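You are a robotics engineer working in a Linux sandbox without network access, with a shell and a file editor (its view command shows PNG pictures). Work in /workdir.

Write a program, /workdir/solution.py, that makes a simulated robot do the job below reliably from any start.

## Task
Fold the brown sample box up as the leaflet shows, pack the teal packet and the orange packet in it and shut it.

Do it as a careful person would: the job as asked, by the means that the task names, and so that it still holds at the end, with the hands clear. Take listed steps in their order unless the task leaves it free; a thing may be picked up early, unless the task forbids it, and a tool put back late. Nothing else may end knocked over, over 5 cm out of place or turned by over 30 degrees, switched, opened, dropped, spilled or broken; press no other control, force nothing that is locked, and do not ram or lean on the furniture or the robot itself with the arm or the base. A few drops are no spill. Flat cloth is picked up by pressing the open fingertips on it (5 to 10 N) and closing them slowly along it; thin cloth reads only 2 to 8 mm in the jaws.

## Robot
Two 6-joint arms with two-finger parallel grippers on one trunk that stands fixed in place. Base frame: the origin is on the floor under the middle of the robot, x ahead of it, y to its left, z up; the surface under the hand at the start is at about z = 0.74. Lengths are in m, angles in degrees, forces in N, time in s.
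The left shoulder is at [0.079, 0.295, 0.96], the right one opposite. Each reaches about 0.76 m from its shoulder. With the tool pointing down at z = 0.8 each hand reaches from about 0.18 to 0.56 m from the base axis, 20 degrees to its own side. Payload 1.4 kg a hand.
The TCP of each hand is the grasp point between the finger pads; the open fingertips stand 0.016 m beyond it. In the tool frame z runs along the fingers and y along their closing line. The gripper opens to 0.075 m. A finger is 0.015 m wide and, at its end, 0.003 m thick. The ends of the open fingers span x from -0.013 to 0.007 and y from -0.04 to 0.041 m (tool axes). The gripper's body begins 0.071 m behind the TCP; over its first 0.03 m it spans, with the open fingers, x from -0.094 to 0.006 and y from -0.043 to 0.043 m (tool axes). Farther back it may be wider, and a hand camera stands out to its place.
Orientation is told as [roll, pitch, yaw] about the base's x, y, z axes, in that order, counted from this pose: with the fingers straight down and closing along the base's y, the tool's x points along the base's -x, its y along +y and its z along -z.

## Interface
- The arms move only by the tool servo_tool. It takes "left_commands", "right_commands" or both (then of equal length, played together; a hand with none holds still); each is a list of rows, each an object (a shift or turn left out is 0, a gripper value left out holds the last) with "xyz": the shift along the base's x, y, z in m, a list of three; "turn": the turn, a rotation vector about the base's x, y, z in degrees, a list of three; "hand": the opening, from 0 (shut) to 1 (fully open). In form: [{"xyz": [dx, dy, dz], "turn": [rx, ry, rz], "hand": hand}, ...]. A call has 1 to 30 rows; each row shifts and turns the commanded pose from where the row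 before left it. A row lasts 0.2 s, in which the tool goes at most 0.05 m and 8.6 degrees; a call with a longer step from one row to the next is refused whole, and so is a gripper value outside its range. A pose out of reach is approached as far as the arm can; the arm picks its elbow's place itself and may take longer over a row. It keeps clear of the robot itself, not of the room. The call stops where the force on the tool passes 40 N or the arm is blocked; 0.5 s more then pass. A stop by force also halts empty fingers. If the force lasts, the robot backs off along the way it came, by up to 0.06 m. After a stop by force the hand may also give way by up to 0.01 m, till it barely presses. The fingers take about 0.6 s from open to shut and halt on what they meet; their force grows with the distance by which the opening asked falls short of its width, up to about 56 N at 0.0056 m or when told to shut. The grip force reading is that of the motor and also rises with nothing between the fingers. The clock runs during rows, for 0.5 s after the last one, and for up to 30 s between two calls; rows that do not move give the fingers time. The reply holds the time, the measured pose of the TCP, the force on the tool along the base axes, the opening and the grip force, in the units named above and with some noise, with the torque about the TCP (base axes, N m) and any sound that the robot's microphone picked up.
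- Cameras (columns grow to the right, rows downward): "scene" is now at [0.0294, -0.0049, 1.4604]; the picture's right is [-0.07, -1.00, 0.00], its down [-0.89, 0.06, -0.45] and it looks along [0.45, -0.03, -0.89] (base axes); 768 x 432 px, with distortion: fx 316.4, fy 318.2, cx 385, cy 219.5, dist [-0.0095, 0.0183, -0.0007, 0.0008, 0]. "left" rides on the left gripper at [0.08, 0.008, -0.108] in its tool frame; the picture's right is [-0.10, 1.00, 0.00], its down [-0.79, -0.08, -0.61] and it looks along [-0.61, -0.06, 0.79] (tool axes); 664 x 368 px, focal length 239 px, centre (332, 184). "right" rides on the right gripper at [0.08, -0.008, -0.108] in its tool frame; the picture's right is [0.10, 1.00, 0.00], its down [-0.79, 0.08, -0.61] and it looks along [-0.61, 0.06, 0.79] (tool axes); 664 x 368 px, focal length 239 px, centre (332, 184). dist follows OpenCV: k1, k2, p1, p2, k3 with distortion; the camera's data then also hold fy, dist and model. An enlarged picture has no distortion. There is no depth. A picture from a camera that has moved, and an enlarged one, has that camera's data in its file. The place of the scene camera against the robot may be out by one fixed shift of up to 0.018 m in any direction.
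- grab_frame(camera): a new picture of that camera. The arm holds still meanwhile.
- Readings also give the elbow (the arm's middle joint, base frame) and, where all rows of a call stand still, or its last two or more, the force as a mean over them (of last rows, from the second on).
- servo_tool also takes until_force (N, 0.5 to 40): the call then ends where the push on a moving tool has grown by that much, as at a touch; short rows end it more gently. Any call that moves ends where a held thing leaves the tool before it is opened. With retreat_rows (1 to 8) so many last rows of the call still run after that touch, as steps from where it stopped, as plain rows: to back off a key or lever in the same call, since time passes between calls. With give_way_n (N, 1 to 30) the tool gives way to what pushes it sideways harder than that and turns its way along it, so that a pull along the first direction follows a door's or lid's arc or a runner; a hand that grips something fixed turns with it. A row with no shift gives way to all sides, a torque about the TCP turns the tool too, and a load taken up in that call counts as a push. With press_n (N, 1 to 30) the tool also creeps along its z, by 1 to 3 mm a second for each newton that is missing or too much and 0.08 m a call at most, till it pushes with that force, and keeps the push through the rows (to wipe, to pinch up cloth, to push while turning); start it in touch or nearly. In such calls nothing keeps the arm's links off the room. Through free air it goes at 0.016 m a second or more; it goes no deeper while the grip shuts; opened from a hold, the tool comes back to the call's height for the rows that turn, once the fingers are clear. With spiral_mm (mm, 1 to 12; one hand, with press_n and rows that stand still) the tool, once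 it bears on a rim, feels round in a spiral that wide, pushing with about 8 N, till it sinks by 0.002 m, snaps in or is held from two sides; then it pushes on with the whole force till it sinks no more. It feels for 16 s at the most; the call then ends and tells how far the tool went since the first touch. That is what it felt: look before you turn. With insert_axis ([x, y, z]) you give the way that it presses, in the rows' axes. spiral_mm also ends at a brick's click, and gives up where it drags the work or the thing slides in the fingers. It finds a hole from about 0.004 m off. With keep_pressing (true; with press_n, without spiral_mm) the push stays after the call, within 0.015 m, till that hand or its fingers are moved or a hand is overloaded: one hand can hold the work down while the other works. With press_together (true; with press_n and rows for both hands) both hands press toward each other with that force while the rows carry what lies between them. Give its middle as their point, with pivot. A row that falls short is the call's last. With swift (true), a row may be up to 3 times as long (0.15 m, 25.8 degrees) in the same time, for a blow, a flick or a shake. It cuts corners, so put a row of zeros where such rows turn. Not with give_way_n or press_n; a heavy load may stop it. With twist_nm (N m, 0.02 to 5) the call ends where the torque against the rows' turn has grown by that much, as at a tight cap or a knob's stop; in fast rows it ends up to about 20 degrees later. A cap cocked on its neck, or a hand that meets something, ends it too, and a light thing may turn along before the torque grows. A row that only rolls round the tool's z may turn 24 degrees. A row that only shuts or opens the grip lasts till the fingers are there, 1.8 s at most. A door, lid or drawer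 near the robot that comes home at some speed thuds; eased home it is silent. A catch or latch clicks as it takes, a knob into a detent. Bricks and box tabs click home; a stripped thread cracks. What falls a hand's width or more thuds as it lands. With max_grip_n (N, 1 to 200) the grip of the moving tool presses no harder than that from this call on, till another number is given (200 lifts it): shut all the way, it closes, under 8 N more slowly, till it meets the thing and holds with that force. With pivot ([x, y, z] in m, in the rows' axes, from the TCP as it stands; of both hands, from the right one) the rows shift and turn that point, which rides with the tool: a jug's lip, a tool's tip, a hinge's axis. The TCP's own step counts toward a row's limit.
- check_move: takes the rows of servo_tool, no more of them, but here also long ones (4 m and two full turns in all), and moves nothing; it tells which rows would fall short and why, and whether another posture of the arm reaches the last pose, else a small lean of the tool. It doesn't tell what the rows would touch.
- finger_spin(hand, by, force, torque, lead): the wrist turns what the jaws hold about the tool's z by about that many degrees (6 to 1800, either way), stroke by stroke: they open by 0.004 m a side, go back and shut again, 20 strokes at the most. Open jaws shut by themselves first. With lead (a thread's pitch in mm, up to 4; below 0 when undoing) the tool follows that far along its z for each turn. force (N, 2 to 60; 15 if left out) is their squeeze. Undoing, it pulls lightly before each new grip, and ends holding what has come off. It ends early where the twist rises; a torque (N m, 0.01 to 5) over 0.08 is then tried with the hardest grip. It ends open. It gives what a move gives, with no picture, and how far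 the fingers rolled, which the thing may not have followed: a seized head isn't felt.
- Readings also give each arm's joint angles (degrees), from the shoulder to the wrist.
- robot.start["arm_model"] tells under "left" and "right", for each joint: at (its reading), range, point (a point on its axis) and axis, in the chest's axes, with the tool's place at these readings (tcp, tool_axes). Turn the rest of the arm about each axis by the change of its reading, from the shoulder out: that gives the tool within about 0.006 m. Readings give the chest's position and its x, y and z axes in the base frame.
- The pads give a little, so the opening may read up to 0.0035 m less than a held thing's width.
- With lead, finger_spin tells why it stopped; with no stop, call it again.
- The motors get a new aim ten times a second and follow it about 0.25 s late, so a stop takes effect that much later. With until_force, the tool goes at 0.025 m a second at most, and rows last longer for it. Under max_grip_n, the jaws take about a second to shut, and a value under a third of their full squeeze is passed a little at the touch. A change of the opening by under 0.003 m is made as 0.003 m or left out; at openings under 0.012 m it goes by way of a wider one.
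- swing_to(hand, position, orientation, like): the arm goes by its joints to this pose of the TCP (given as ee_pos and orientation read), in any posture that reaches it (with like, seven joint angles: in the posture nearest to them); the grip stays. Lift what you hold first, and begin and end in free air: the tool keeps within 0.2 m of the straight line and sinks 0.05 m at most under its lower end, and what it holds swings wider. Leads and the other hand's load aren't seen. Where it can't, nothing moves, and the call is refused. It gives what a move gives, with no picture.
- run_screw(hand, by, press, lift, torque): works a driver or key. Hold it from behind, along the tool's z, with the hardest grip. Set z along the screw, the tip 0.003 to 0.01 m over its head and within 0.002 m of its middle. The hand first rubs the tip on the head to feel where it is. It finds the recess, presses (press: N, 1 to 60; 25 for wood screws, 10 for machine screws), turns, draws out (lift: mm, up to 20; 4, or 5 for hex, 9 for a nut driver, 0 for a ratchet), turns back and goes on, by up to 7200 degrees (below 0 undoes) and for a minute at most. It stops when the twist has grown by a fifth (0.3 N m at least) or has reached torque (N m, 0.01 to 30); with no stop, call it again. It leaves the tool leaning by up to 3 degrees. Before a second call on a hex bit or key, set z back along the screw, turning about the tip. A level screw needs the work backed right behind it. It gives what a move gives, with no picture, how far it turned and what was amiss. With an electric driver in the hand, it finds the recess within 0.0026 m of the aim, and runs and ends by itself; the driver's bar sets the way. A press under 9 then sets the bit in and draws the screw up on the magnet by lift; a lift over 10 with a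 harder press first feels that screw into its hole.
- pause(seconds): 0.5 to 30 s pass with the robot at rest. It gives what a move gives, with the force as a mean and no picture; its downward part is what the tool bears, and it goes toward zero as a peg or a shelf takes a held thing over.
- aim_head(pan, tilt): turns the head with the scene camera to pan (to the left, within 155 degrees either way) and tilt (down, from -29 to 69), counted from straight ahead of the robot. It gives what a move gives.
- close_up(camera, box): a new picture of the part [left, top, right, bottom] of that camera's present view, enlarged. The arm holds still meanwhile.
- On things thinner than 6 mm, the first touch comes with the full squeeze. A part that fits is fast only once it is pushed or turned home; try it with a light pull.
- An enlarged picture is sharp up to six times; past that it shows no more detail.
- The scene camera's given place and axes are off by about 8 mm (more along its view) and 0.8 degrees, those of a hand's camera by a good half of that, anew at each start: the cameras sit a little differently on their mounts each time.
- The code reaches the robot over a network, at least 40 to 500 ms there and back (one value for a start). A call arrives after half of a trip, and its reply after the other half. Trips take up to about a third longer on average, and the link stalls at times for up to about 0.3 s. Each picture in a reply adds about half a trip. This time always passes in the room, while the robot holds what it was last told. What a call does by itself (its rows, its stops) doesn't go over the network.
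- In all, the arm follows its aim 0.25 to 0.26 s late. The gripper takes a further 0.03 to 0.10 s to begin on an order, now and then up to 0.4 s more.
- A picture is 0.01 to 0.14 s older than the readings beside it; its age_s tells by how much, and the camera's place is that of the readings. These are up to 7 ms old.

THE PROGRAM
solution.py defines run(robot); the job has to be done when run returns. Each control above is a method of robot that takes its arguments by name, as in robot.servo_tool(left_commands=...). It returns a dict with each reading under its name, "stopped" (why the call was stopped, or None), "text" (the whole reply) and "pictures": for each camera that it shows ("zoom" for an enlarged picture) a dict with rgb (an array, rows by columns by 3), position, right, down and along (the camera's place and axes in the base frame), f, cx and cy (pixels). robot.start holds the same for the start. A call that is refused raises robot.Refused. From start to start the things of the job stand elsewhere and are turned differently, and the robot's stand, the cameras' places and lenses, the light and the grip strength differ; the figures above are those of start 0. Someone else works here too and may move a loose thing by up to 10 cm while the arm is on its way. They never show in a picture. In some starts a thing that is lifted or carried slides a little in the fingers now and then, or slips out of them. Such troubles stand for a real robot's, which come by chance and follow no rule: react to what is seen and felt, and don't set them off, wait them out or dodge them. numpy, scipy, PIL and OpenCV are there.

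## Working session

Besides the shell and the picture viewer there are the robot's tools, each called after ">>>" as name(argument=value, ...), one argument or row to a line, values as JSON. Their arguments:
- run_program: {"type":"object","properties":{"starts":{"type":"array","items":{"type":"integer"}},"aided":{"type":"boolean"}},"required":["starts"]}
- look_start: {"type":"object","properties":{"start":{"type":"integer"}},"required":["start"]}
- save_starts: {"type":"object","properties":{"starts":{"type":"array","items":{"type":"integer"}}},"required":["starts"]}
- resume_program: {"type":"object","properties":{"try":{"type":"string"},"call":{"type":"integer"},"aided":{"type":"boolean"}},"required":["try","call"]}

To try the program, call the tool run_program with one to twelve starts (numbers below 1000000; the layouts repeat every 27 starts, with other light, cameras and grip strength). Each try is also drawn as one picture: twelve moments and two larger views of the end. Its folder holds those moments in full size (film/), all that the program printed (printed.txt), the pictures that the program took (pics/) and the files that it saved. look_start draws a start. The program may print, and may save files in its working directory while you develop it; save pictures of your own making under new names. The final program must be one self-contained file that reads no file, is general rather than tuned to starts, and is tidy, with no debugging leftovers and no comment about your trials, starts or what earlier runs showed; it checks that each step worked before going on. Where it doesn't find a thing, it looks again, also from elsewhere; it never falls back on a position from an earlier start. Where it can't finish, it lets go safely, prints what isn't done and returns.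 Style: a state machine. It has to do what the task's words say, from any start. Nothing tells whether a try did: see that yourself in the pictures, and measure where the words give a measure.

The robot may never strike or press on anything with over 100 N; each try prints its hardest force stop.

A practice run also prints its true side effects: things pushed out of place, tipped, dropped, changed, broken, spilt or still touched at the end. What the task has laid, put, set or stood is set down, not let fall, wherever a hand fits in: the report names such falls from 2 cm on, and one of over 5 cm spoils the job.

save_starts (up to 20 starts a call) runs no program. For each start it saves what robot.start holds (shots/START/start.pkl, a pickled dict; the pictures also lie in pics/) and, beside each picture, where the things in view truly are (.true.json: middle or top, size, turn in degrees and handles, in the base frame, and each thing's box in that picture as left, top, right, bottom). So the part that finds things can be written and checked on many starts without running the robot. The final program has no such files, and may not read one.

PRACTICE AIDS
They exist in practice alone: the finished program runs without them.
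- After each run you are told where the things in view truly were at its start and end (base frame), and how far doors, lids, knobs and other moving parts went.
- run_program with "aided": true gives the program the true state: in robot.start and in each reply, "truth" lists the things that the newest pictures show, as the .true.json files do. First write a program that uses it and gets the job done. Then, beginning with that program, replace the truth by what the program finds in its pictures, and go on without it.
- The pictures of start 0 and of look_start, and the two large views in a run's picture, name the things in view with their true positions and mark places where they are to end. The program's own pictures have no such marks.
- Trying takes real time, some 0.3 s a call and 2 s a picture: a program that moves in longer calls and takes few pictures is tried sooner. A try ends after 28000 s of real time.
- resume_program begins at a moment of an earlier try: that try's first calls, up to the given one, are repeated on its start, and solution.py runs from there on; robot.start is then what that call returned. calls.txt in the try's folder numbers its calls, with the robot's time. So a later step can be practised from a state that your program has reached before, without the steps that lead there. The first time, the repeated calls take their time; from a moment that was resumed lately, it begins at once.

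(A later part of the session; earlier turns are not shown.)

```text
truly, parts that move: brown sample box right side turns from 90 (shut) to 0 (open) degrees: -0 at the start, -0 to 142.1 on the way, 88.1 at the end; brown sample box right back ear turns from 90 (shut) to 0 (open) degrees: 0 at the start, -12 to 148.7 on the way, 88.3 at the end; brown sample box right front ear turns from 90 (shut) to 0 (open) degrees: -0 at the start, -11.7 to 150.8 on the way, 89.9 at the end; brown sample box right lid wing turns from 90 (shut) to 0 (open) degrees: 0 at the start, 0 to 1.4 on the way, 1.1 at the end; brown sample box front wall turns from 90 (shut) to 0 (open) degrees: -0 at the start, -0 to 91.3 on the way, 90.4 at the end; brown sample box wall top turns from 90 (shut) to 0 (open) degrees: -0 at the start, -0 to 65.5 on the way, 62.6 at the end; brown sample box inner wall turns from 90 (shut) to 0 (open) degrees: 0 at the start, -3.3 to 121 on the way, 117 at the end; brown sample box left front ear turns from 90 (shut) to 0 (open) degrees: -0 at the start, -9.7 to 156.3 on the way, 89.9 at the end
TROUBLE [482] lock_front: the tabs did not click home ['press_tabs']
TROUBLE [546] lock_front: the inner wall did not fold down ['pinch_walls']
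TROUBLE [601] lock_front: the inner wall did not fold down ['pinch_walls']
TROUBLE [682] lock_front: the carton has moved ['press_tabs', 'confirm']
TROUBLE [746] lock_front: the inner wall did not fold down ['pinch_walls']
TROUBLE [857] lock_front: the tabs did not click home ['press_tabs']
TRUE [90.4, 62.6, 117.0, -0.0, -0.0, 0.3] [[-173.0, -300.0, 7.0], [-222.0, -164.0, 7.0]]
END 857 real=2389 survey calibrate first_sidex3 second_side square_sidex2 turn_earx4 raise_front lock_front recover lock_front recover lock_front recover lock_front recover lock_front recover raise_front lock_front | (475,-90) yaw -120.3 be+=90 be-=90 gape 180.0

start 24: the program ran to its end; ended at 2122 s after 1025 calls; force stops 0; side effects: none; picture: runs/076_start24/film.png
truly, at the start (base frame, m): brown sample box middle [0.365, 0.042, 0.741], turned -79.0 degrees; teal packet middle [0.256, 0.217, 0.749], turned -74.0 degrees; brown sample box inside top [0.366, 0.042, 0.743], turned -79.0 degrees; orange packet middle [0.462, 0.268, 0.749], turned 176.0 degrees; spool of white cord middle [0.4, 0.36, 0.763], turned 180.0 degrees; brown sample box left side middle [0.347, 0.136, 0.741], turned to -0.0 degrees (shut 90.0, open 0.0); brown sample box left front ear middle [0.261, 0.119, 0.741], turned to -0.0 degrees (shut 90.0, open 0.0); brown sample box left back ear middle [0.43, 0.152, 0.741], turned to 0.0 degrees (shut 90.0, open 0.0); brown sample box right front ear middle [0.297, -0.068, 0.741], turned to -0.0 degrees (shut 90.0, open 0.0); brown sample box right side middle [0.383, -0.052, 0.741], turned to -0.0 degrees (shut 90.0, open 0.0); brown sample box left lid wing middle [0.515, 0.157, 0.741], turned to 0.0 degrees (shut 90.0, open 0.0);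 blue shorts middle [0.444, 0.631, 0.773], its own corners (two of the hem, then the upper outer ends) [[0.399, 0.641, 0.741], [0.407, 0.512, 0.741], [0.512, 0.512, 0.746], [0.537, 0.661, 0.742]], the middle of its top edge [0.464, 0.555, 0.741], 18% lying open; brown sample box front wall middle [0.28, 0.026, 0.741], turned to -0.0 degrees (shut 90.0, open 0.0); brown sample box wall top middle [0.253, 0.021, 0.741], turned to -0.0 degrees (shut 90.0, open 0.0); brown sample box back wall middle [0.449, 0.058, 0.741], turned to -0.0 degrees (shut 90.0, open 0.0); brown sample box inner wall middle [0.227, 0.016, 0.741], turned to 0.0 degrees (shut 90.0, open 0.0)
truly, at the end (base frame, m): brown sample box middle [0.374, 0.055, 0.741], turned -160.0 degrees; spool of white cord middle [0.4, 0.36, 0.763], turned 180.0 degrees; blue shorts middle [0.444, 0.631, 0.773], its own corners (two of the hem, then the upper outer ends) [[0.399, 0.641, 0.741], [0.407, 0.512, 0.741], [0.512, 0.512, 0.746], [0.537, 0.661, 0.742]], the middle of its top edge [0.464, 0.555, 0.741], 18% lying open; brown sample box wall top middle [0.354, 0.111, 0.79], turned to 79.9 degrees (shut 90.0, open 0.0); brown sample box front wall middle [0.353, 0.114, 0.766], turned to 89.5 degrees (shut 90.0, open 0.0)
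truly, parts that move: brown sample box left side turns from 90 (shut) to 0 (open) degrees: -0 at the start, -0 to 143.6 on the way, 89.1 at the end; brown sample box left front ear turns from 90 (shut) to 0 (open) degrees: -0 at the start, -14.9 to 153.4 on the way, 89.6 at the end; brown sample box left back ear turns from 90 (shut) to 0 (open) degrees: 0 at the start, -16.1 to 138.2 on the way, 89.6 at the end; brown sample box right front ear turns from 90 (shut) to 0 (open) degrees: -0 at the start, -13.1 to 150.5 on the way, 89.6 at the end; brown sample box right side turns from 90 (shut) to 0 (open) degrees: -0 at the start, -0 to 142.7 on the way, 90 at the end; brown sample box left lid wing turns from 90 (shut) to 0 (open) degrees: 0 at the start, 0 to 142.1 on the way, 87.6 at the end; brown sample box front wall turns from 90 (shut) to 0 (open) degrees: -0 at the start, -0.1 to 90.7 on the way, 89.5 at the end; brown sample box wall top turns from 90 (shut) to 0 (open) degrees: -0 at the start, -0 to 98.7 on the way, 79.9 at the end
TROUBLE [468] lock_front: no free way for the right arm ['press_tabs', 'begin', 'travel', 'route']
TROUBLE [757] square_wing: a move led out of reach ['new', 'insist', 'drive', 'play', 'after_shortfall']
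TRUE [89.5, 79.9, 99.2, 87.4, 92.1, 87.4] [[36.0, 17.0, 10.0], [-22.0, 12.0, 10.0]]
END 1025 real=2702 survey calibrate first_sidex3 second_side square_sidex2 turn_earx4 raise_front lock_front recover lock_front raise_back raise_wingx2 square_wing recover bend_flap bend_lid pack draw_near packx2 shut press_home finish | (377,64) yaw -159.3 b=89 l=89 fl=90 w+=100 w-=87 gape 1.8

start 25: the program ran to its end; ended at 1508 s after 877 calls; force stops 0; side effects: sample box front is still touched; sample box inner is still touched; picture: runs/076_start25/film.png
truly, at the start (base frame, m): brown sample box middle [0.315, 0.0, 0.741], turned -102.0 degrees; teal packet middle [0.275, 0.318, 0.749], turned -82.0 degrees; brown sample box inside top [0.316, 0.0, 0.743], turned -102.0 degrees; orange packet middle [0.517, 0.184, 0.749], turned 17.0 degrees; brown sample box front wall middle [0.231, 0.018, 0.741], turned to -0.0 degrees (shut 90.0, open 0.0); brown sample box wall top middle [0.204, 0.024, 0.741], turned to -0.0 degrees (shut 90.0, open 0.0); brown sample box right front ear middle [0.209, -0.075, 0.741], turned to -0.0 degrees (shut 90.0, open 0.0); brown sample box inner wall middle [0.177, 0.03, 0.741], turned to -0.0 degrees (shut 90.0, open 0.0); brown sample box right side middle [0.295, -0.093, 0.741], turned to -0.0 degrees (shut 90.0, open 0.0); brown sample box left front ear middle [0.249, 0.112, 0.741], turned to -0.0 degrees (shut 90.0, open 0.0); brown sample box left side middle [0.334, 0.094, 0.741], turned to -0.0 degrees (shut 90.0, open 0.0); brown sample box back wall middle [0.398, -0.017, 0.741], turned to -0.0 degrees (shut 90.0, open 0.0); brown sample box right back ear middle [0.378, -0.111, 0.741], turned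 to 0.0 degrees (shut 90.0, open 0.0); brown sample box left back ear middle [0.418, 0.076, 0.741], turned to 0.0 degrees (shut 90.0, open 0.0); spool of white cord middle [0.4, 0.36, 0.763], turned 180.0 degrees; brown sample box lid middle [0.477, -0.034, 0.741], turned to -0.0 degrees (shut 90.0, open 0.0)
truly, at the end (base frame, m): brown sample box middle [0.458, 0.027, 0.742], turned 179.0 degrees; teal packet middle [0.275, 0.318, 0.749], turned -82.0 degrees; brown sample box inside top [0.458, 0.025, 0.743], turned 179.0 degrees; orange packet middle [0.517, 0.184, 0.749], turned 17.0 degrees; brown sample box inner wall middle [0.459, 0.082, 0.767], turned to 105.7 degrees (shut 90.0, open 0.0); brown sample box front wall middle [0.459, 0.088, 0.766], turned to 90.5 degrees (shut 90.0, open 0.0); brown sample box left front ear middle [0.502, 0.084, 0.766], turned to 90.0 degrees (shut 90.0, open 0.0); brown sample box wall top middle [0.459, 0.085, 0.79], turned to 74.6 degrees (shut 90.0, open 0.0); brown sample box right front ear middle [0.417, 0.086, 0.766], turned to 90.0 degrees (shut 90.0, open 0.0); brown sample box lid middle [0.455, -0.139, 0.742], turned to 0.0 degrees (shut 90.0, open 0.0); brown sample box left side middle [0.53, 0.025, 0.766], turned to 88.6 degrees (shut 90.0, open 0.0); brown sample box back wall middle [0.456, -0.059, 0.742], turned to -0.0 degrees (shut 90.0, open 0.0); brown sample box right back ear middle [0.412, -0.033, 0.766], turned to 84.5 degrees (shut 90.0, open 0.0); brown sample box left back ear middle [0.502, -0.032, 0.766], turned to 90.9 degrees (shut 90.0, open 0.0); brown sample box right side middle [0.386, 0.028, 0.766], turned to 88.6 degrees (shut 90.0, open 0.0); brown sample box left lid wing middle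 [0.539, -0.144, 0.742], turned to 0.1 degrees (shut 90.0, open 0.0)
truly, parts that move: brown sample box front wall turns from 90 (shut) to 0 (open) degrees: -0 at the start, -0 to 91.1 on the way, 90.5 at the end; brown sample box wall top turns from 90 (shut) to 0 (open) degrees: -0 at the start, -0 to 90 on the way, 74.6 at the end; brown sample box right front ear turns from 90 (shut) to 0 (open) degrees: -0 at the start, -11.8 to 150.2 on the way, 90 at the end; brown sample box inner wall turns from 90 (shut) to 0 (open) degrees: -0 at the start, -0 to 110.1 on the way, 105.7 at the end; brown sample box right side turns from 90 (shut) to 0 (open) degrees: -0 at the start, -0 to 142 on the way, 88.6 at the end; brown sample box left front ear turns from 90 (shut) to 0 (open) degrees: -0 at the start, -11.5 to 154.7 on the way, 90 at the end; brown sample box left side turns from 90 (shut) to 0 (open) degrees: -0 at the start, -0 to 141.9 on the way, 88.6 at the end; brown sample box back wall turns from 90 (shut) to 0 (open) degrees: -0 at the start, -0.7 to 4.9 on the way, -0 at the end
TROUBLE [458] lock_front: the tabs did not click home ['press_tabs']
TROUBLE [555] lock_front: the tabs did not click home ['press_tabs']
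TROUBLE [620] lock_front: the inner wall did not fold down ['pinch_walls']
TROUBLE [724] lock_front: the tabs did not click home ['press_tabs']
TROUBLE [807] lock_front: the tabs did not click home ['press_tabs']
TROUBLE [877] lock_front: no free way for the right arm ['press_tabs', 'begin', 'travel', 'route']
TRUE [90.5, 74.6, 105.7, -0.0, 0.0, 0.3] [[184.0, -279.0, 8.0], [-58.0, -146.0, 8.0]]
END 877 real=2241 survey calibrate first_sidex2 second_side square_sidex2 turn_earx4 raise_front lock_front recover lock_front recover lock_front recover lock_front recover lock_front recover lock_front | (458,38) yaw 179.9 be+=90 be-=90 gape 180.0

start 62: the program ran to its end; ended at 1985 s after 942 calls; force stops 0; side effects: none; picture: runs/076_start62/film.png
truly, at the start (base frame, m): brown sample box middle [0.347, -0.004, 0.741], turned -75.0 degrees; teal packet middle [0.409, 0.184, 0.749], turned 95.0 degrees; brown sample box inside top [0.349, -0.003, 0.743], turned -75.0 degrees; orange packet middle [0.278, 0.216, 0.749], turned -132.0 degrees; spool of white cord middle [0.4, 0.31, 0.763], turned -180.0 degrees; brown sample box front wall middle [0.264, -0.026, 0.741], turned to -0.0 degrees (shut 90.0, open 0.0); brown sample box wall top middle [0.238, -0.033, 0.741], turned to -0.0 degrees (shut 90.0, open 0.0); brown sample box inner wall middle [0.212, -0.041, 0.741], turned to 0.0 degrees (shut 90.0, open 0.0); brown sample box right front ear middle [0.288, -0.119, 0.741], turned to -0.0 degrees (shut 90.0, open 0.0); brown sample box right side middle [0.372, -0.096, 0.741], turned to -0.0 degrees (shut 90.0, open 0.0); brown sample box left front ear middle [0.238, 0.065, 0.741], turned to -0.0 degrees (shut 90.0, open 0.0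); brown sample box left side middle [0.322, 0.089, 0.741], turned to -0.0 degrees (shut 90.0, open 0.0); brown sample box left back ear middle [0.404, 0.111, 0.741], turned to 0.0 degrees (shut 90.0, open 0.0); brown sample box back wall middle [0.43, 0.019, 0.741], turned to -0.0 degrees (shut 90.0, open 0.0); brown sample box right back ear middle [0.454, -0.074, 0.741], turned to 0.0 degrees (shut 90.0, open 0.0); brown sample box left lid wing middle [0.488, 0.122, 0.741], turned to 0.0 degrees (shut 90.0, open 0.0)
truly, at the end (base frame, m): brown sample box middle [0.369, -0.063, 0.741], turned -10.0 degrees; blue shorts middle [0.444, 0.581, 0.773], its own corners (two of the hem, then the upper outer ends) [[0.398, 0.591, 0.741], [0.407, 0.462, 0.741], [0.511, 0.463, 0.746], [0.537, 0.611, 0.742]], the middle of its top edge [0.464, 0.505, 0.741], 18% lying open; spool of white cord middle [0.4, 0.31, 0.763], turned -180.0 degrees; brown sample box wall top middle [0.359, -0.12, 0.79], turned to 80.3 degrees (shut 90.0, open 0.0); brown sample box front wall middle [0.358, -0.123, 0.766], turned to 89.5 degrees (shut 90.0, open 0.0); brown sample box left front ear middle [0.317, -0.113, 0.766], turned to 89.6 degrees (shut 90.0, open 0.0); brown sample box inner wall middle [0.359, -0.116, 0.767], turned to 98.7 degrees (shut 90.0, open 0.0); brown sample box lid flap middle [0.36, -0.112, 0.769], turned to 86.8 degrees (shut 90.0, open 0.0)
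truly, parts that move: brown sample box front wall turns from 90 (shut) to 0 (open) degrees: -0 at the start, -0 to 90.9 on the way, 89.5 at the end; brown sample box wall top turns from 90 (shut) to 0 (open) degrees: -0 at the start, -0 to 97.9 on the way, 80.3 at the end; brown sample box inner wall turns from 90 (shut) to 0 (open) degrees: 0 at the start, 0 to 110.5 on the way, 98.7 at the end; brown sample box right front ear turns from 90 (shut) to 0 (open) degrees: -0 at the start, -13.3 to 149.3 on the way, 89.6 at the end; brown sample box right side turns from 90 (shut) to 0 (open) degrees: -0 at the start, -0 to 142.8 on the way, 90.8 at the end; brown sample box left front ear turns from 90 (shut) to 0 (open) degrees: -0 at the start, -12.7 to 155.8 on the way, 89.6 at the end; brown sample box left side turns from 90 (shut) to 0 (open) degrees: -0 at the start, -0 to 142.5 on the way, 89.3 at the end; brown sample box left back ear turns from 90 (shut) to 0 (open) degrees: 0 at the start, -13 to 156.6 on the way, 89.6 at the end
TRUE [89.5, 80.3, 98.7, 87.4, 92.9, 86.8] [[35.0, 8.0, 10.0], [-23.0, 7.0, 10.0]]
END 942 real=2467 survey calibrate first_sidex3 second_side square_sidex2 turn_earx4 raise_front lock_front raise_back raise_wingx2 square_wing lay_flat bend_flap bend_lid pack draw_near packx2 shut press_home finish | (364,-65) yaw -10.2 b=89 l=89 fl=90 w+=103 w-=103 gape 1.7

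start 69: the program ran to its end; ended at 1977 s after 1023 calls; force stops 4, the hardest at 40 N; side effects: cord spool was pushed out of place; picture: runs/076_start69/film.png
truly, at the start (base frame, m): brown sample box middle [0.48, -0.11, 0.741], turned -68.0 degrees; teal packet middle [0.402, 0.049, 0.749], turned 95.0 degrees; brown sample box inside top [0.481, -0.11, 0.743], turned -68.0 degrees; orange packet middle [0.305, 0.154, 0.749], turned -67.0 degrees; spool of white cord middle [0.45, 0.21, 0.763], turned 180.0 degrees; brown sample box inner wall middle [0.35, -0.164, 0.741], turned to 0.0 degrees (shut 90.0, open 0.0); brown sample box wall top middle [0.375, -0.154, 0.741], turned to -0.0 degrees (shut 90.0, open 0.0); brown sample box front wall middle [0.4, -0.143, 0.741], turned to -0.0 degrees (shut 90.0, open 0.0); brown sample box left front ear middle [0.362, -0.055, 0.741], turned to -0.0 degrees (shut 90.0, open 0.0); brown sample box right front ear middle [0.435, -0.232, 0.741], turned to -0.0 degrees (shut 90.0, open 0.0); brown sample box left side middle [0.443, -0.022, 0.741], turned to -0.0 degrees (shut 90.0, open 0.0); brown sample box left back ear middle [0.522, 0.01, 0.741], turned to 0.0 degrees (shut 90.0, open 0.0); brown sample box right side middle [0.516, -0.199, 0.741], turned to -0.0 degrees (shut 90.0, open 0.0); brown sample box back wall middle [0.559, -0.078, 0.741], turned to -0.0 degrees (shut 90.0, open 0.0); brown sample box left lid wing middle [0.604, 0.032, 0.741], turned to 0.0 degrees (shut 90.0, open 0.0); blue shorts middle [0.494, 0.48, 0.773], its own corners (two of the hem, then the upper outer ends) [[0.448, 0.491, 0.741], [0.457, 0.362, 0.741], [0.562, 0.362, 0.746], [0.587,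 0.511, 0.742]], the middle of its top edge [0.514, 0.405, 0.741], 18% lying open
truly, at the end (base frame, m): brown sample box middle [0.346, -0.102, 0.741], turned -164.0 degrees; blue shorts middle [0.494, 0.48, 0.773], its own corners (two of the hem, then the upper outer ends) [[0.448, 0.491, 0.741], [0.457, 0.362, 0.741], [0.562, 0.362, 0.746], [0.587, 0.511, 0.742]], the middle of its top edge [0.514, 0.405, 0.741], 18% lying open; spool of white cord middle [0.393, 0.244, 0.763], turned 150.0 degrees; brown sample box back wall middle [0.364, -0.162, 0.766], turned to 87.4 degrees (shut 90.0, open 0.0); brown sample box right lid wing middle [0.285, -0.124, 0.772], turned to 97.9 degrees (shut 90.0, open 0.0); brown sample box right side middle [0.278, -0.122, 0.766], turned to 91.1 degrees (shut 90.0, open 0.0); brown sample box lid middle [0.348, -0.109, 0.79], turned to 92.3 degrees (shut 90.0, open 0.0)
truly, parts that move: brown sample box inner wall turns from 90 (shut) to 0 (open) degrees: 0 at the start, 0 to 101.2 on the way, 95.4 at the end; brown sample box wall top turns from 90 (shut) to 0 (open) degrees: -0 at the start, -0 to 98.4 on the way, 83.7 at the end; brown sample box front wall turns from 90 (shut) to 0 (open) degrees: -0 at the start, -0 to 90.8 on the way, 89.4 at the end; brown sample box left front ear turns from 90 (shut) to 0 (open) degrees: -0 at the start, -16.5 to 154.8 on the way, 89.6 at the end; brown sample box right front ear turns from 90 (shut) to 0 (open) degrees: -0 at the start, -13.6 to 149.3 on the way, 89.6 at the end; brown sample box left side turns from 90 (shut) to 0 (open) degrees: -0 at the start, -0 to 143.8 on the way, 89.2 at the end; brown sample box left back ear turns from 90 (shut) to 0 (open) degrees: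 0 at the start, -16.8 to 152.1 on the way, 89.5 at the end; brown sample box right side turns from 90 (shut) to 0 (open) degrees: -0 at the start, -0 to 142.9 on the way, 91.1 at the end
TROUBLE [261] turn_ear: the carton does not look as it should ['overbend', 'look']
TROUBLE [708] bend_flap: a move was cut short (stopped in row 1 (left hand): the force on the tool passed its limit at 40 N (the readings are from after the stop); the command ['bend_on_lid', 'prepare', 'grasp', 'take', 'take', 'settle', 'settle', 'play', 'after_stop']
TROUBLE [711] recover: a move was cut short (stopped in row 4 (left hand): the force on the tool passed its limit at 40 N (the readings are from after the stop); the command ['free_hands', 'park', 'travel', 'drive', 'play', 'after_stop']
TROUBLE [714] recover: a move was cut short (stopped in row 3 (left hand): the force on the tool passed its limit at 40 N (the readings are from after the stop); the command ['free_hands', 'park', 'travel', 'drive', 'play', 'after_stop']
TROUBLE [717] recover: a move was cut short (stopped in row 4 (left hand): the force on the tool passed its limit at 40 N (the readings are from after the stop); the command ['free_hands', 'park', 'travel', 'drive', 'play', 'after_stop']
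TRUE [89.4, 83.7, 95.4, 87.4, 92.3, 87.3] [[21.0, 9.0, 10.0], [-36.0, 14.0, 10.0]]
END 1023 real=2626 survey calibrate first_sidex3 second_side square_sidex2 turn_earx2 recover turn_earx3 raise_front lock_front raise_back raise_wingx2 square_wing lay_flat bend_flap recoverx4 bend_flap bend_lid packx2 draw_near pack shutx2 press_home finish | (338,-101) yaw -163.7 b=91 l=87 fl=90 w+=103 w-=104 gape 2.3

start 66: the program ran to its end; ended at 1498 s after 825 calls; force stops 0; side effects: sample box front is still touched; sample box inner is still touched; sample box roll is still touched; picture: runs/076_start66/film.png
truly, at the start (base frame, m): brown sample box middle [0.467, 0.011, 0.741], turned -119.0 degrees; teal packet middle [0.465, 0.335, 0.749], turned 57.0 degrees; brown sample box inside top [0.469, 0.01, 0.743], turned -119.0 degrees; orange packet middle [0.561, 0.182, 0.749], turned 117.0 degrees; brown sample box right front ear middle [0.345, -0.031, 0.741], turned to -0.0 degrees (shut 90.0, open 0.0); spool of white cord middle [0.55, 0.36, 0.763], turned 180.0 degrees; brown sample box left front ear middle [0.437, 0.137, 0.741], turned to -0.0 degrees (shut 90.0, open 0.0); brown sample box right side middle [0.421, -0.073, 0.741], turned to -0.0 degrees (shut 90.0, open 0.0); brown sample box inner wall middle [0.345, 0.078, 0.741], turned to 0.0 degrees (shut 90.0, open 0.0); brown sample box wall top middle [0.368, 0.065, 0.741], turned to -0.0 degrees (shut 90.0, open 0.0); brown sample box front wall middle [0.392, 0.052, 0.741], turned to -0.0 degrees (shut 90.0, open 0.0); brown sample box right back ear middle [0.496, -0.114, 0.741], turned to 0.0 degrees (shut 90.0, open 0.0); brown sample box left side middle [0.514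, 0.095, 0.741], turned to -0.0 degrees (shut 90.0, open 0.0); brown sample box back wall middle [0.542, -0.031, 0.741], turned to -0.0 degrees (shut 90.0, open 0.0); brown sample box right lid wing middle [0.574, -0.145, 0.741], turned to 0.0 degrees (shut 90.0, open 0.0); brown sample box left back ear middle [0.588, 0.053, 0.741], turned to 0.0 degrees (shut 90.0, open 0.0)
truly, at the end (base frame, m): brown sample box middle [0.376, 0.098, 0.741], turned 149.0 degrees; teal packet middle [0.451, 0.34, 0.749], turned 63.0 degrees; brown sample box inside top [0.376, 0.096, 0.743], turned 149.0 degrees; orange packet middle [0.447, 0.257, 0.749], turned 176.0 degrees; brown sample box right front ear middle [0.37, 0.17, 0.766], turned to 89.8 degrees (shut 90.0, open 0.0); brown sample box front wall middle [0.408, 0.15, 0.766], turned to 90.2 degrees (shut 90.0, open 0.0); brown sample box inner wall middle [0.405, 0.145, 0.768], turned to 112.7 degrees (shut 90.0, open 0.0); brown sample box wall top middle [0.406, 0.148, 0.791], turned to 67.3 degrees (shut 90.0, open 0.0); brown sample box left front ear middle [0.443, 0.126, 0.766], turned to 89.8 degrees (shut 90.0, open 0.0); brown sample box left side middle [0.438, 0.06, 0.766], turned to 88.2 degrees (shut 90.0, open 0.0); brown sample box right side middle [0.315, 0.135, 0.766], turned to 88.2 degrees (shut 90.0, open 0.0); brown sample box right back ear middle [0.307, 0.071, 0.766], turned to 88.0 degrees (shut 90.0, open 0.0); brown sample box left back ear middle [0.385, 0.025, 0.766], turned to 89.8 degrees (shut 90.0, open 0.0); brown sample box back wall middle [0.332, 0.024, 0.741], turned to -0.0 degrees (shut 90.0, open 0.0); brown sample box lid middle [0.29, -0.045, 0.741], turned to 0.0 degrees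 (shut 90.0, open 0.0); brown sample box right lid wing middle [0.217, -0.003, 0.742], turned to 0.6 degrees (shut 90.0, open 0.0)
truly, parts that move: brown sample box right front ear turns from 90 (shut) to 0 (open) degrees: -0 at the start, -14.4 to 149.4 on the way, 89.8 at the end; brown sample box left front ear turns from 90 (shut) to 0 (open) degrees: -0 at the start, -13.7 to 150.7 on the way, 89.8 at the end; brown sample box right side turns from 90 (shut) to 0 (open) degrees: -0 at the start, -0 to 143.3 on the way, 88.2 at the end; brown sample box inner wall turns from 90 (shut) to 0 (open) degrees: 0 at the start, 0 to 115.5 on the way, 112.7 at the end; brown sample box wall top turns from 90 (shut) to 0 (open) degrees: -0 at the start, -0 to 77.3 on the way, 67.3 at the end; brown sample box front wall turns from 90 (shut) to 0 (open) degrees: -0 at the start, -0 to 91.4 on the way, 90.2 at the end; brown sample box right back ear turns from 90 (shut) to 0 (open) degrees: 0 at the start, -14.7 to 149.2 on the way, 88 at the end; brown sample box left side turns from 90 (shut) to 0 (open) degrees: -0 at the start, -0 to 143 on the way, 88.2 at the end
TROUBLE [275] turn_ear: the carton does not look as it should ['overbend', 'look']
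TROUBLE [420] lock_front: the inner wall did not fold down ['pinch_walls']
TROUBLE [515] lock_front: the tabs did not click home ['press_tabs']
TROUBLE [620] lock_front: the tabs did not click home ['press_tabs']
TROUBLE [733] lock_front: the tabs did not click home ['press_tabs']
TROUBLE [825] lock_front: the tabs did not click home ['press_tabs']
TRUE [90.2, 67.3, 112.7, -0.0, 0.0, 0.5] [[58.0, -236.0, 8.0], [20.0, -162.0, 8.0]]
END 825 real=2170 survey calibrate first_sidex3 second_side square_sidex2 turn_earx3 recover turn_earx2 raise_front lock_front recover lock_front recover lock_front recover lock_front recover lock_front | (382,107) yaw 149.8 be+=90 be-=90 gape 180.0

start 54: the program ran to its end; ended at 1791 s after 909 calls; force stops 0; side effects: sample box lid is still touched; sample box left front ear is still touched; picture: runs/076_start54/film.png
truly, at the start (base frame, m): brown sample box middle [0.386, -0.034, 0.741], turned -114.0 degrees; teal packet middle [0.317, 0.179, 0.749], turned -1.0 degrees; brown sample box inside top [0.388, -0.035, 0.743], turned -114.0 degrees; orange packet middle [0.532, 0.175, 0.749], turned -48.0 degrees; brown sample box left front ear middle [0.345, 0.088, 0.741], turned to -0.0 degrees (shut 90.0, open 0.0); spool of white cord middle [0.45, 0.31, 0.763], turned 180.0 degrees; brown sample box left side middle [0.425, 0.053, 0.741], turned to -0.0 degrees (shut 90.0, open 0.0); brown sample box inner wall middle [0.258, 0.022, 0.741], turned to 0.0 degrees (shut 90.0, open 0.0); brown sample box wall top middle [0.283, 0.011, 0.741], turned to -0.0 degrees (shut 90.0, open 0.0); brown sample box front wall middle [0.308, 0.0, 0.741], turned to -0.0 degrees (shut 90.0, open 0.0); brown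 sample box left back ear middle [0.503, 0.019, 0.741], turned to 0.0 degrees (shut 90.0, open 0.0); brown sample box back wall middle [0.465, -0.069, 0.741], turned to -0.0 degrees (shut 90.0, open 0.0); brown sample box right front ear middle [0.268, -0.086, 0.741], turned to -0.0 degrees (shut 90.0, open 0.0); brown sample box left lid wing middle [0.575, -0.025, 0.741], turned to 0.0 degrees (shut 90.0, open 0.0); brown sample box right side middle [0.348, -0.122, 0.741], turned to -0.0 degrees (shut 90.0, open 0.0); brown sample box right back ear middle [0.426, -0.156, 0.741], turned to 0.0 degrees (shut 90.0, open 0.0)
truly, at the end (base frame, m): brown sample box middle [0.447, -0.058, 0.741], turned -121.0 degrees; teal packet middle [0.317, 0.179, 0.749], turned -1.0 degrees; brown sample box inside top [0.448, -0.058, 0.743], turned -121.0 degrees; orange packet middle [0.532, 0.175, 0.749], turned -48.0 degrees; brown sample box front wall middle [0.374, -0.014, 0.75], turned to 19.6 degrees (shut 90.0, open 0.0); brown sample box inner wall middle [0.365, -0.009, 0.782], turned to 67.3 degrees (shut 90.0, open 0.0); brown sample box wall top middle [0.354, -0.002, 0.761], turned to 42.6 degrees (shut 90.0, open 0.0); brown sample box right lid wing middle [0.548, -0.217, 0.742], turned to 0.9 degrees (shut 90.0, open 0.0); brown sample box lid middle [0.589, -0.143, 0.741], turned to 0.0 degrees (shut 90.0, open 0.0); brown sample box right front ear middle [0.374, -0.066, 0.768], turned to 90.2 degrees (shut 90.0, open 0.0); brown sample box back wall middle [0.52, -0.102, 0.741], turned to -0.0 degrees (shut 90.0, open 0.0); brown sample box right back ear middle [0.473, -0.128, 0.768], turned to 88.1 degrees (shut 90.0, open 0.0); brown sample box left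 side middle [0.484, 0.005, 0.766], turned to 87.8 degrees (shut 90.0, open 0.0); brown sample box right side middle [0.409, -0.121, 0.766], turned to 85.0 degrees (shut 90.0, open 0.0); brown sample box left back ear middle [0.519, -0.048, 0.766], turned to 92.7 degrees (shut 90.0, open 0.0); brown sample box lid flap middle [0.654, -0.182, 0.742], turned to 0.4 degrees (shut 90.0, open 0.0)
truly, parts that move: brown sample box left front ear turns from 90 (shut) to 0 (open) degrees: -0 at the start, -13 to 155.6 on the way, 88.4 at the end; brown sample box left side turns from 90 (shut) to 0 (open) degrees: -0 at the start, -0 to 142.6 on the way, 87.8 at the end; brown sample box inner wall turns from 90 (shut) to 0 (open) degrees: 0 at the start, 0 to 117 on the way, 67.3 at the end; brown sample box wall top turns from 90 (shut) to 0 (open) degrees: -0 at the start, -0 to 77.9 on the way, 42.6 at the end; brown sample box front wall turns from 90 (shut) to 0 (open) degrees: -0 at the start, -0 to 91.1 on the way, 19.6 at the end; brown sample box left back ear turns from 90 (shut) to 0 (open) degrees: 0 at the start, -13.2 to 156.3 on the way, 92.7 at the end; brown sample box back wall turns from 90 (shut) to 0 (open) degrees: -0 at the start, -0.6 to 4.6 on the way, -0 at the end; brown sample box right front ear turns from 90 (shut) to 0 (open) degrees: -0 at the start, -10.9 to 150.9 on the way, 90.2 at the end
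TROUBLE [492] lock_front: the tabs did not click home ['press_tabs']
TROUBLE [575] lock_front: the tabs did not click home ['press_tabs']
TROUBLE [655] lock_front: the tabs did not click home ['press_tabs']
TROUBLE [743] lock_front: the tabs did not click home ['press_tabs']
TROUBLE [851] lock_front: the tabs did not click home ['press_tabs']
TROUBLE [909] lock_front: the inner wall did not fold down ['pinch_walls']
TRUE [19.6, 42.6, 67.3, -0.0, 0.0, 0.4] [[-151.0, -220.0, 7.0], [-257.0, -33.0, 7.0]]
END 909 real=2577 survey calibrate first_sidex2 second_side square_sidex2 turn_earx4 raise_front lock_front recover lock_front recover lock_front recover lock_front recover lock_front recover lock_front | (430,-63) yaw -120.4 s+=88 fe+=90 be+=88 s-=87 fe-=90 be-=92 f=53 t=56 i=59 gape 180.0
```

```bash
cd /workdir; ls; wc -l src/*.py; ls runs | tail -30
```

```text
dev
last.sh
mont.py
p.sh
pics
runs
shots
solution.py
src
src_v1
src_v2
start0
   106 src/a_head.py
   232 src/b_arm.py
   152 src/c_model.py
   280 src/d_vision.py
   174 src/e_find.py
   299 src/f_rig.py
   169 src/g_plan.py
   327 src/h_work.py
   736 src/i_job.py
  2475 total
073_start2
073_start3
073_start4
073_start5
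073_start7
074_start27
074_start33
074_start35
074_start36
074_start37
074_start38
074_start39
074_start40
074_start42
074_start47
074_start50
074_start53
075_start0
076_start16
076_start17
076_start18
076_start19
076_start21
076_start22
076_start24
076_start25
076_start54
076_start62
076_start66
076_start69
```

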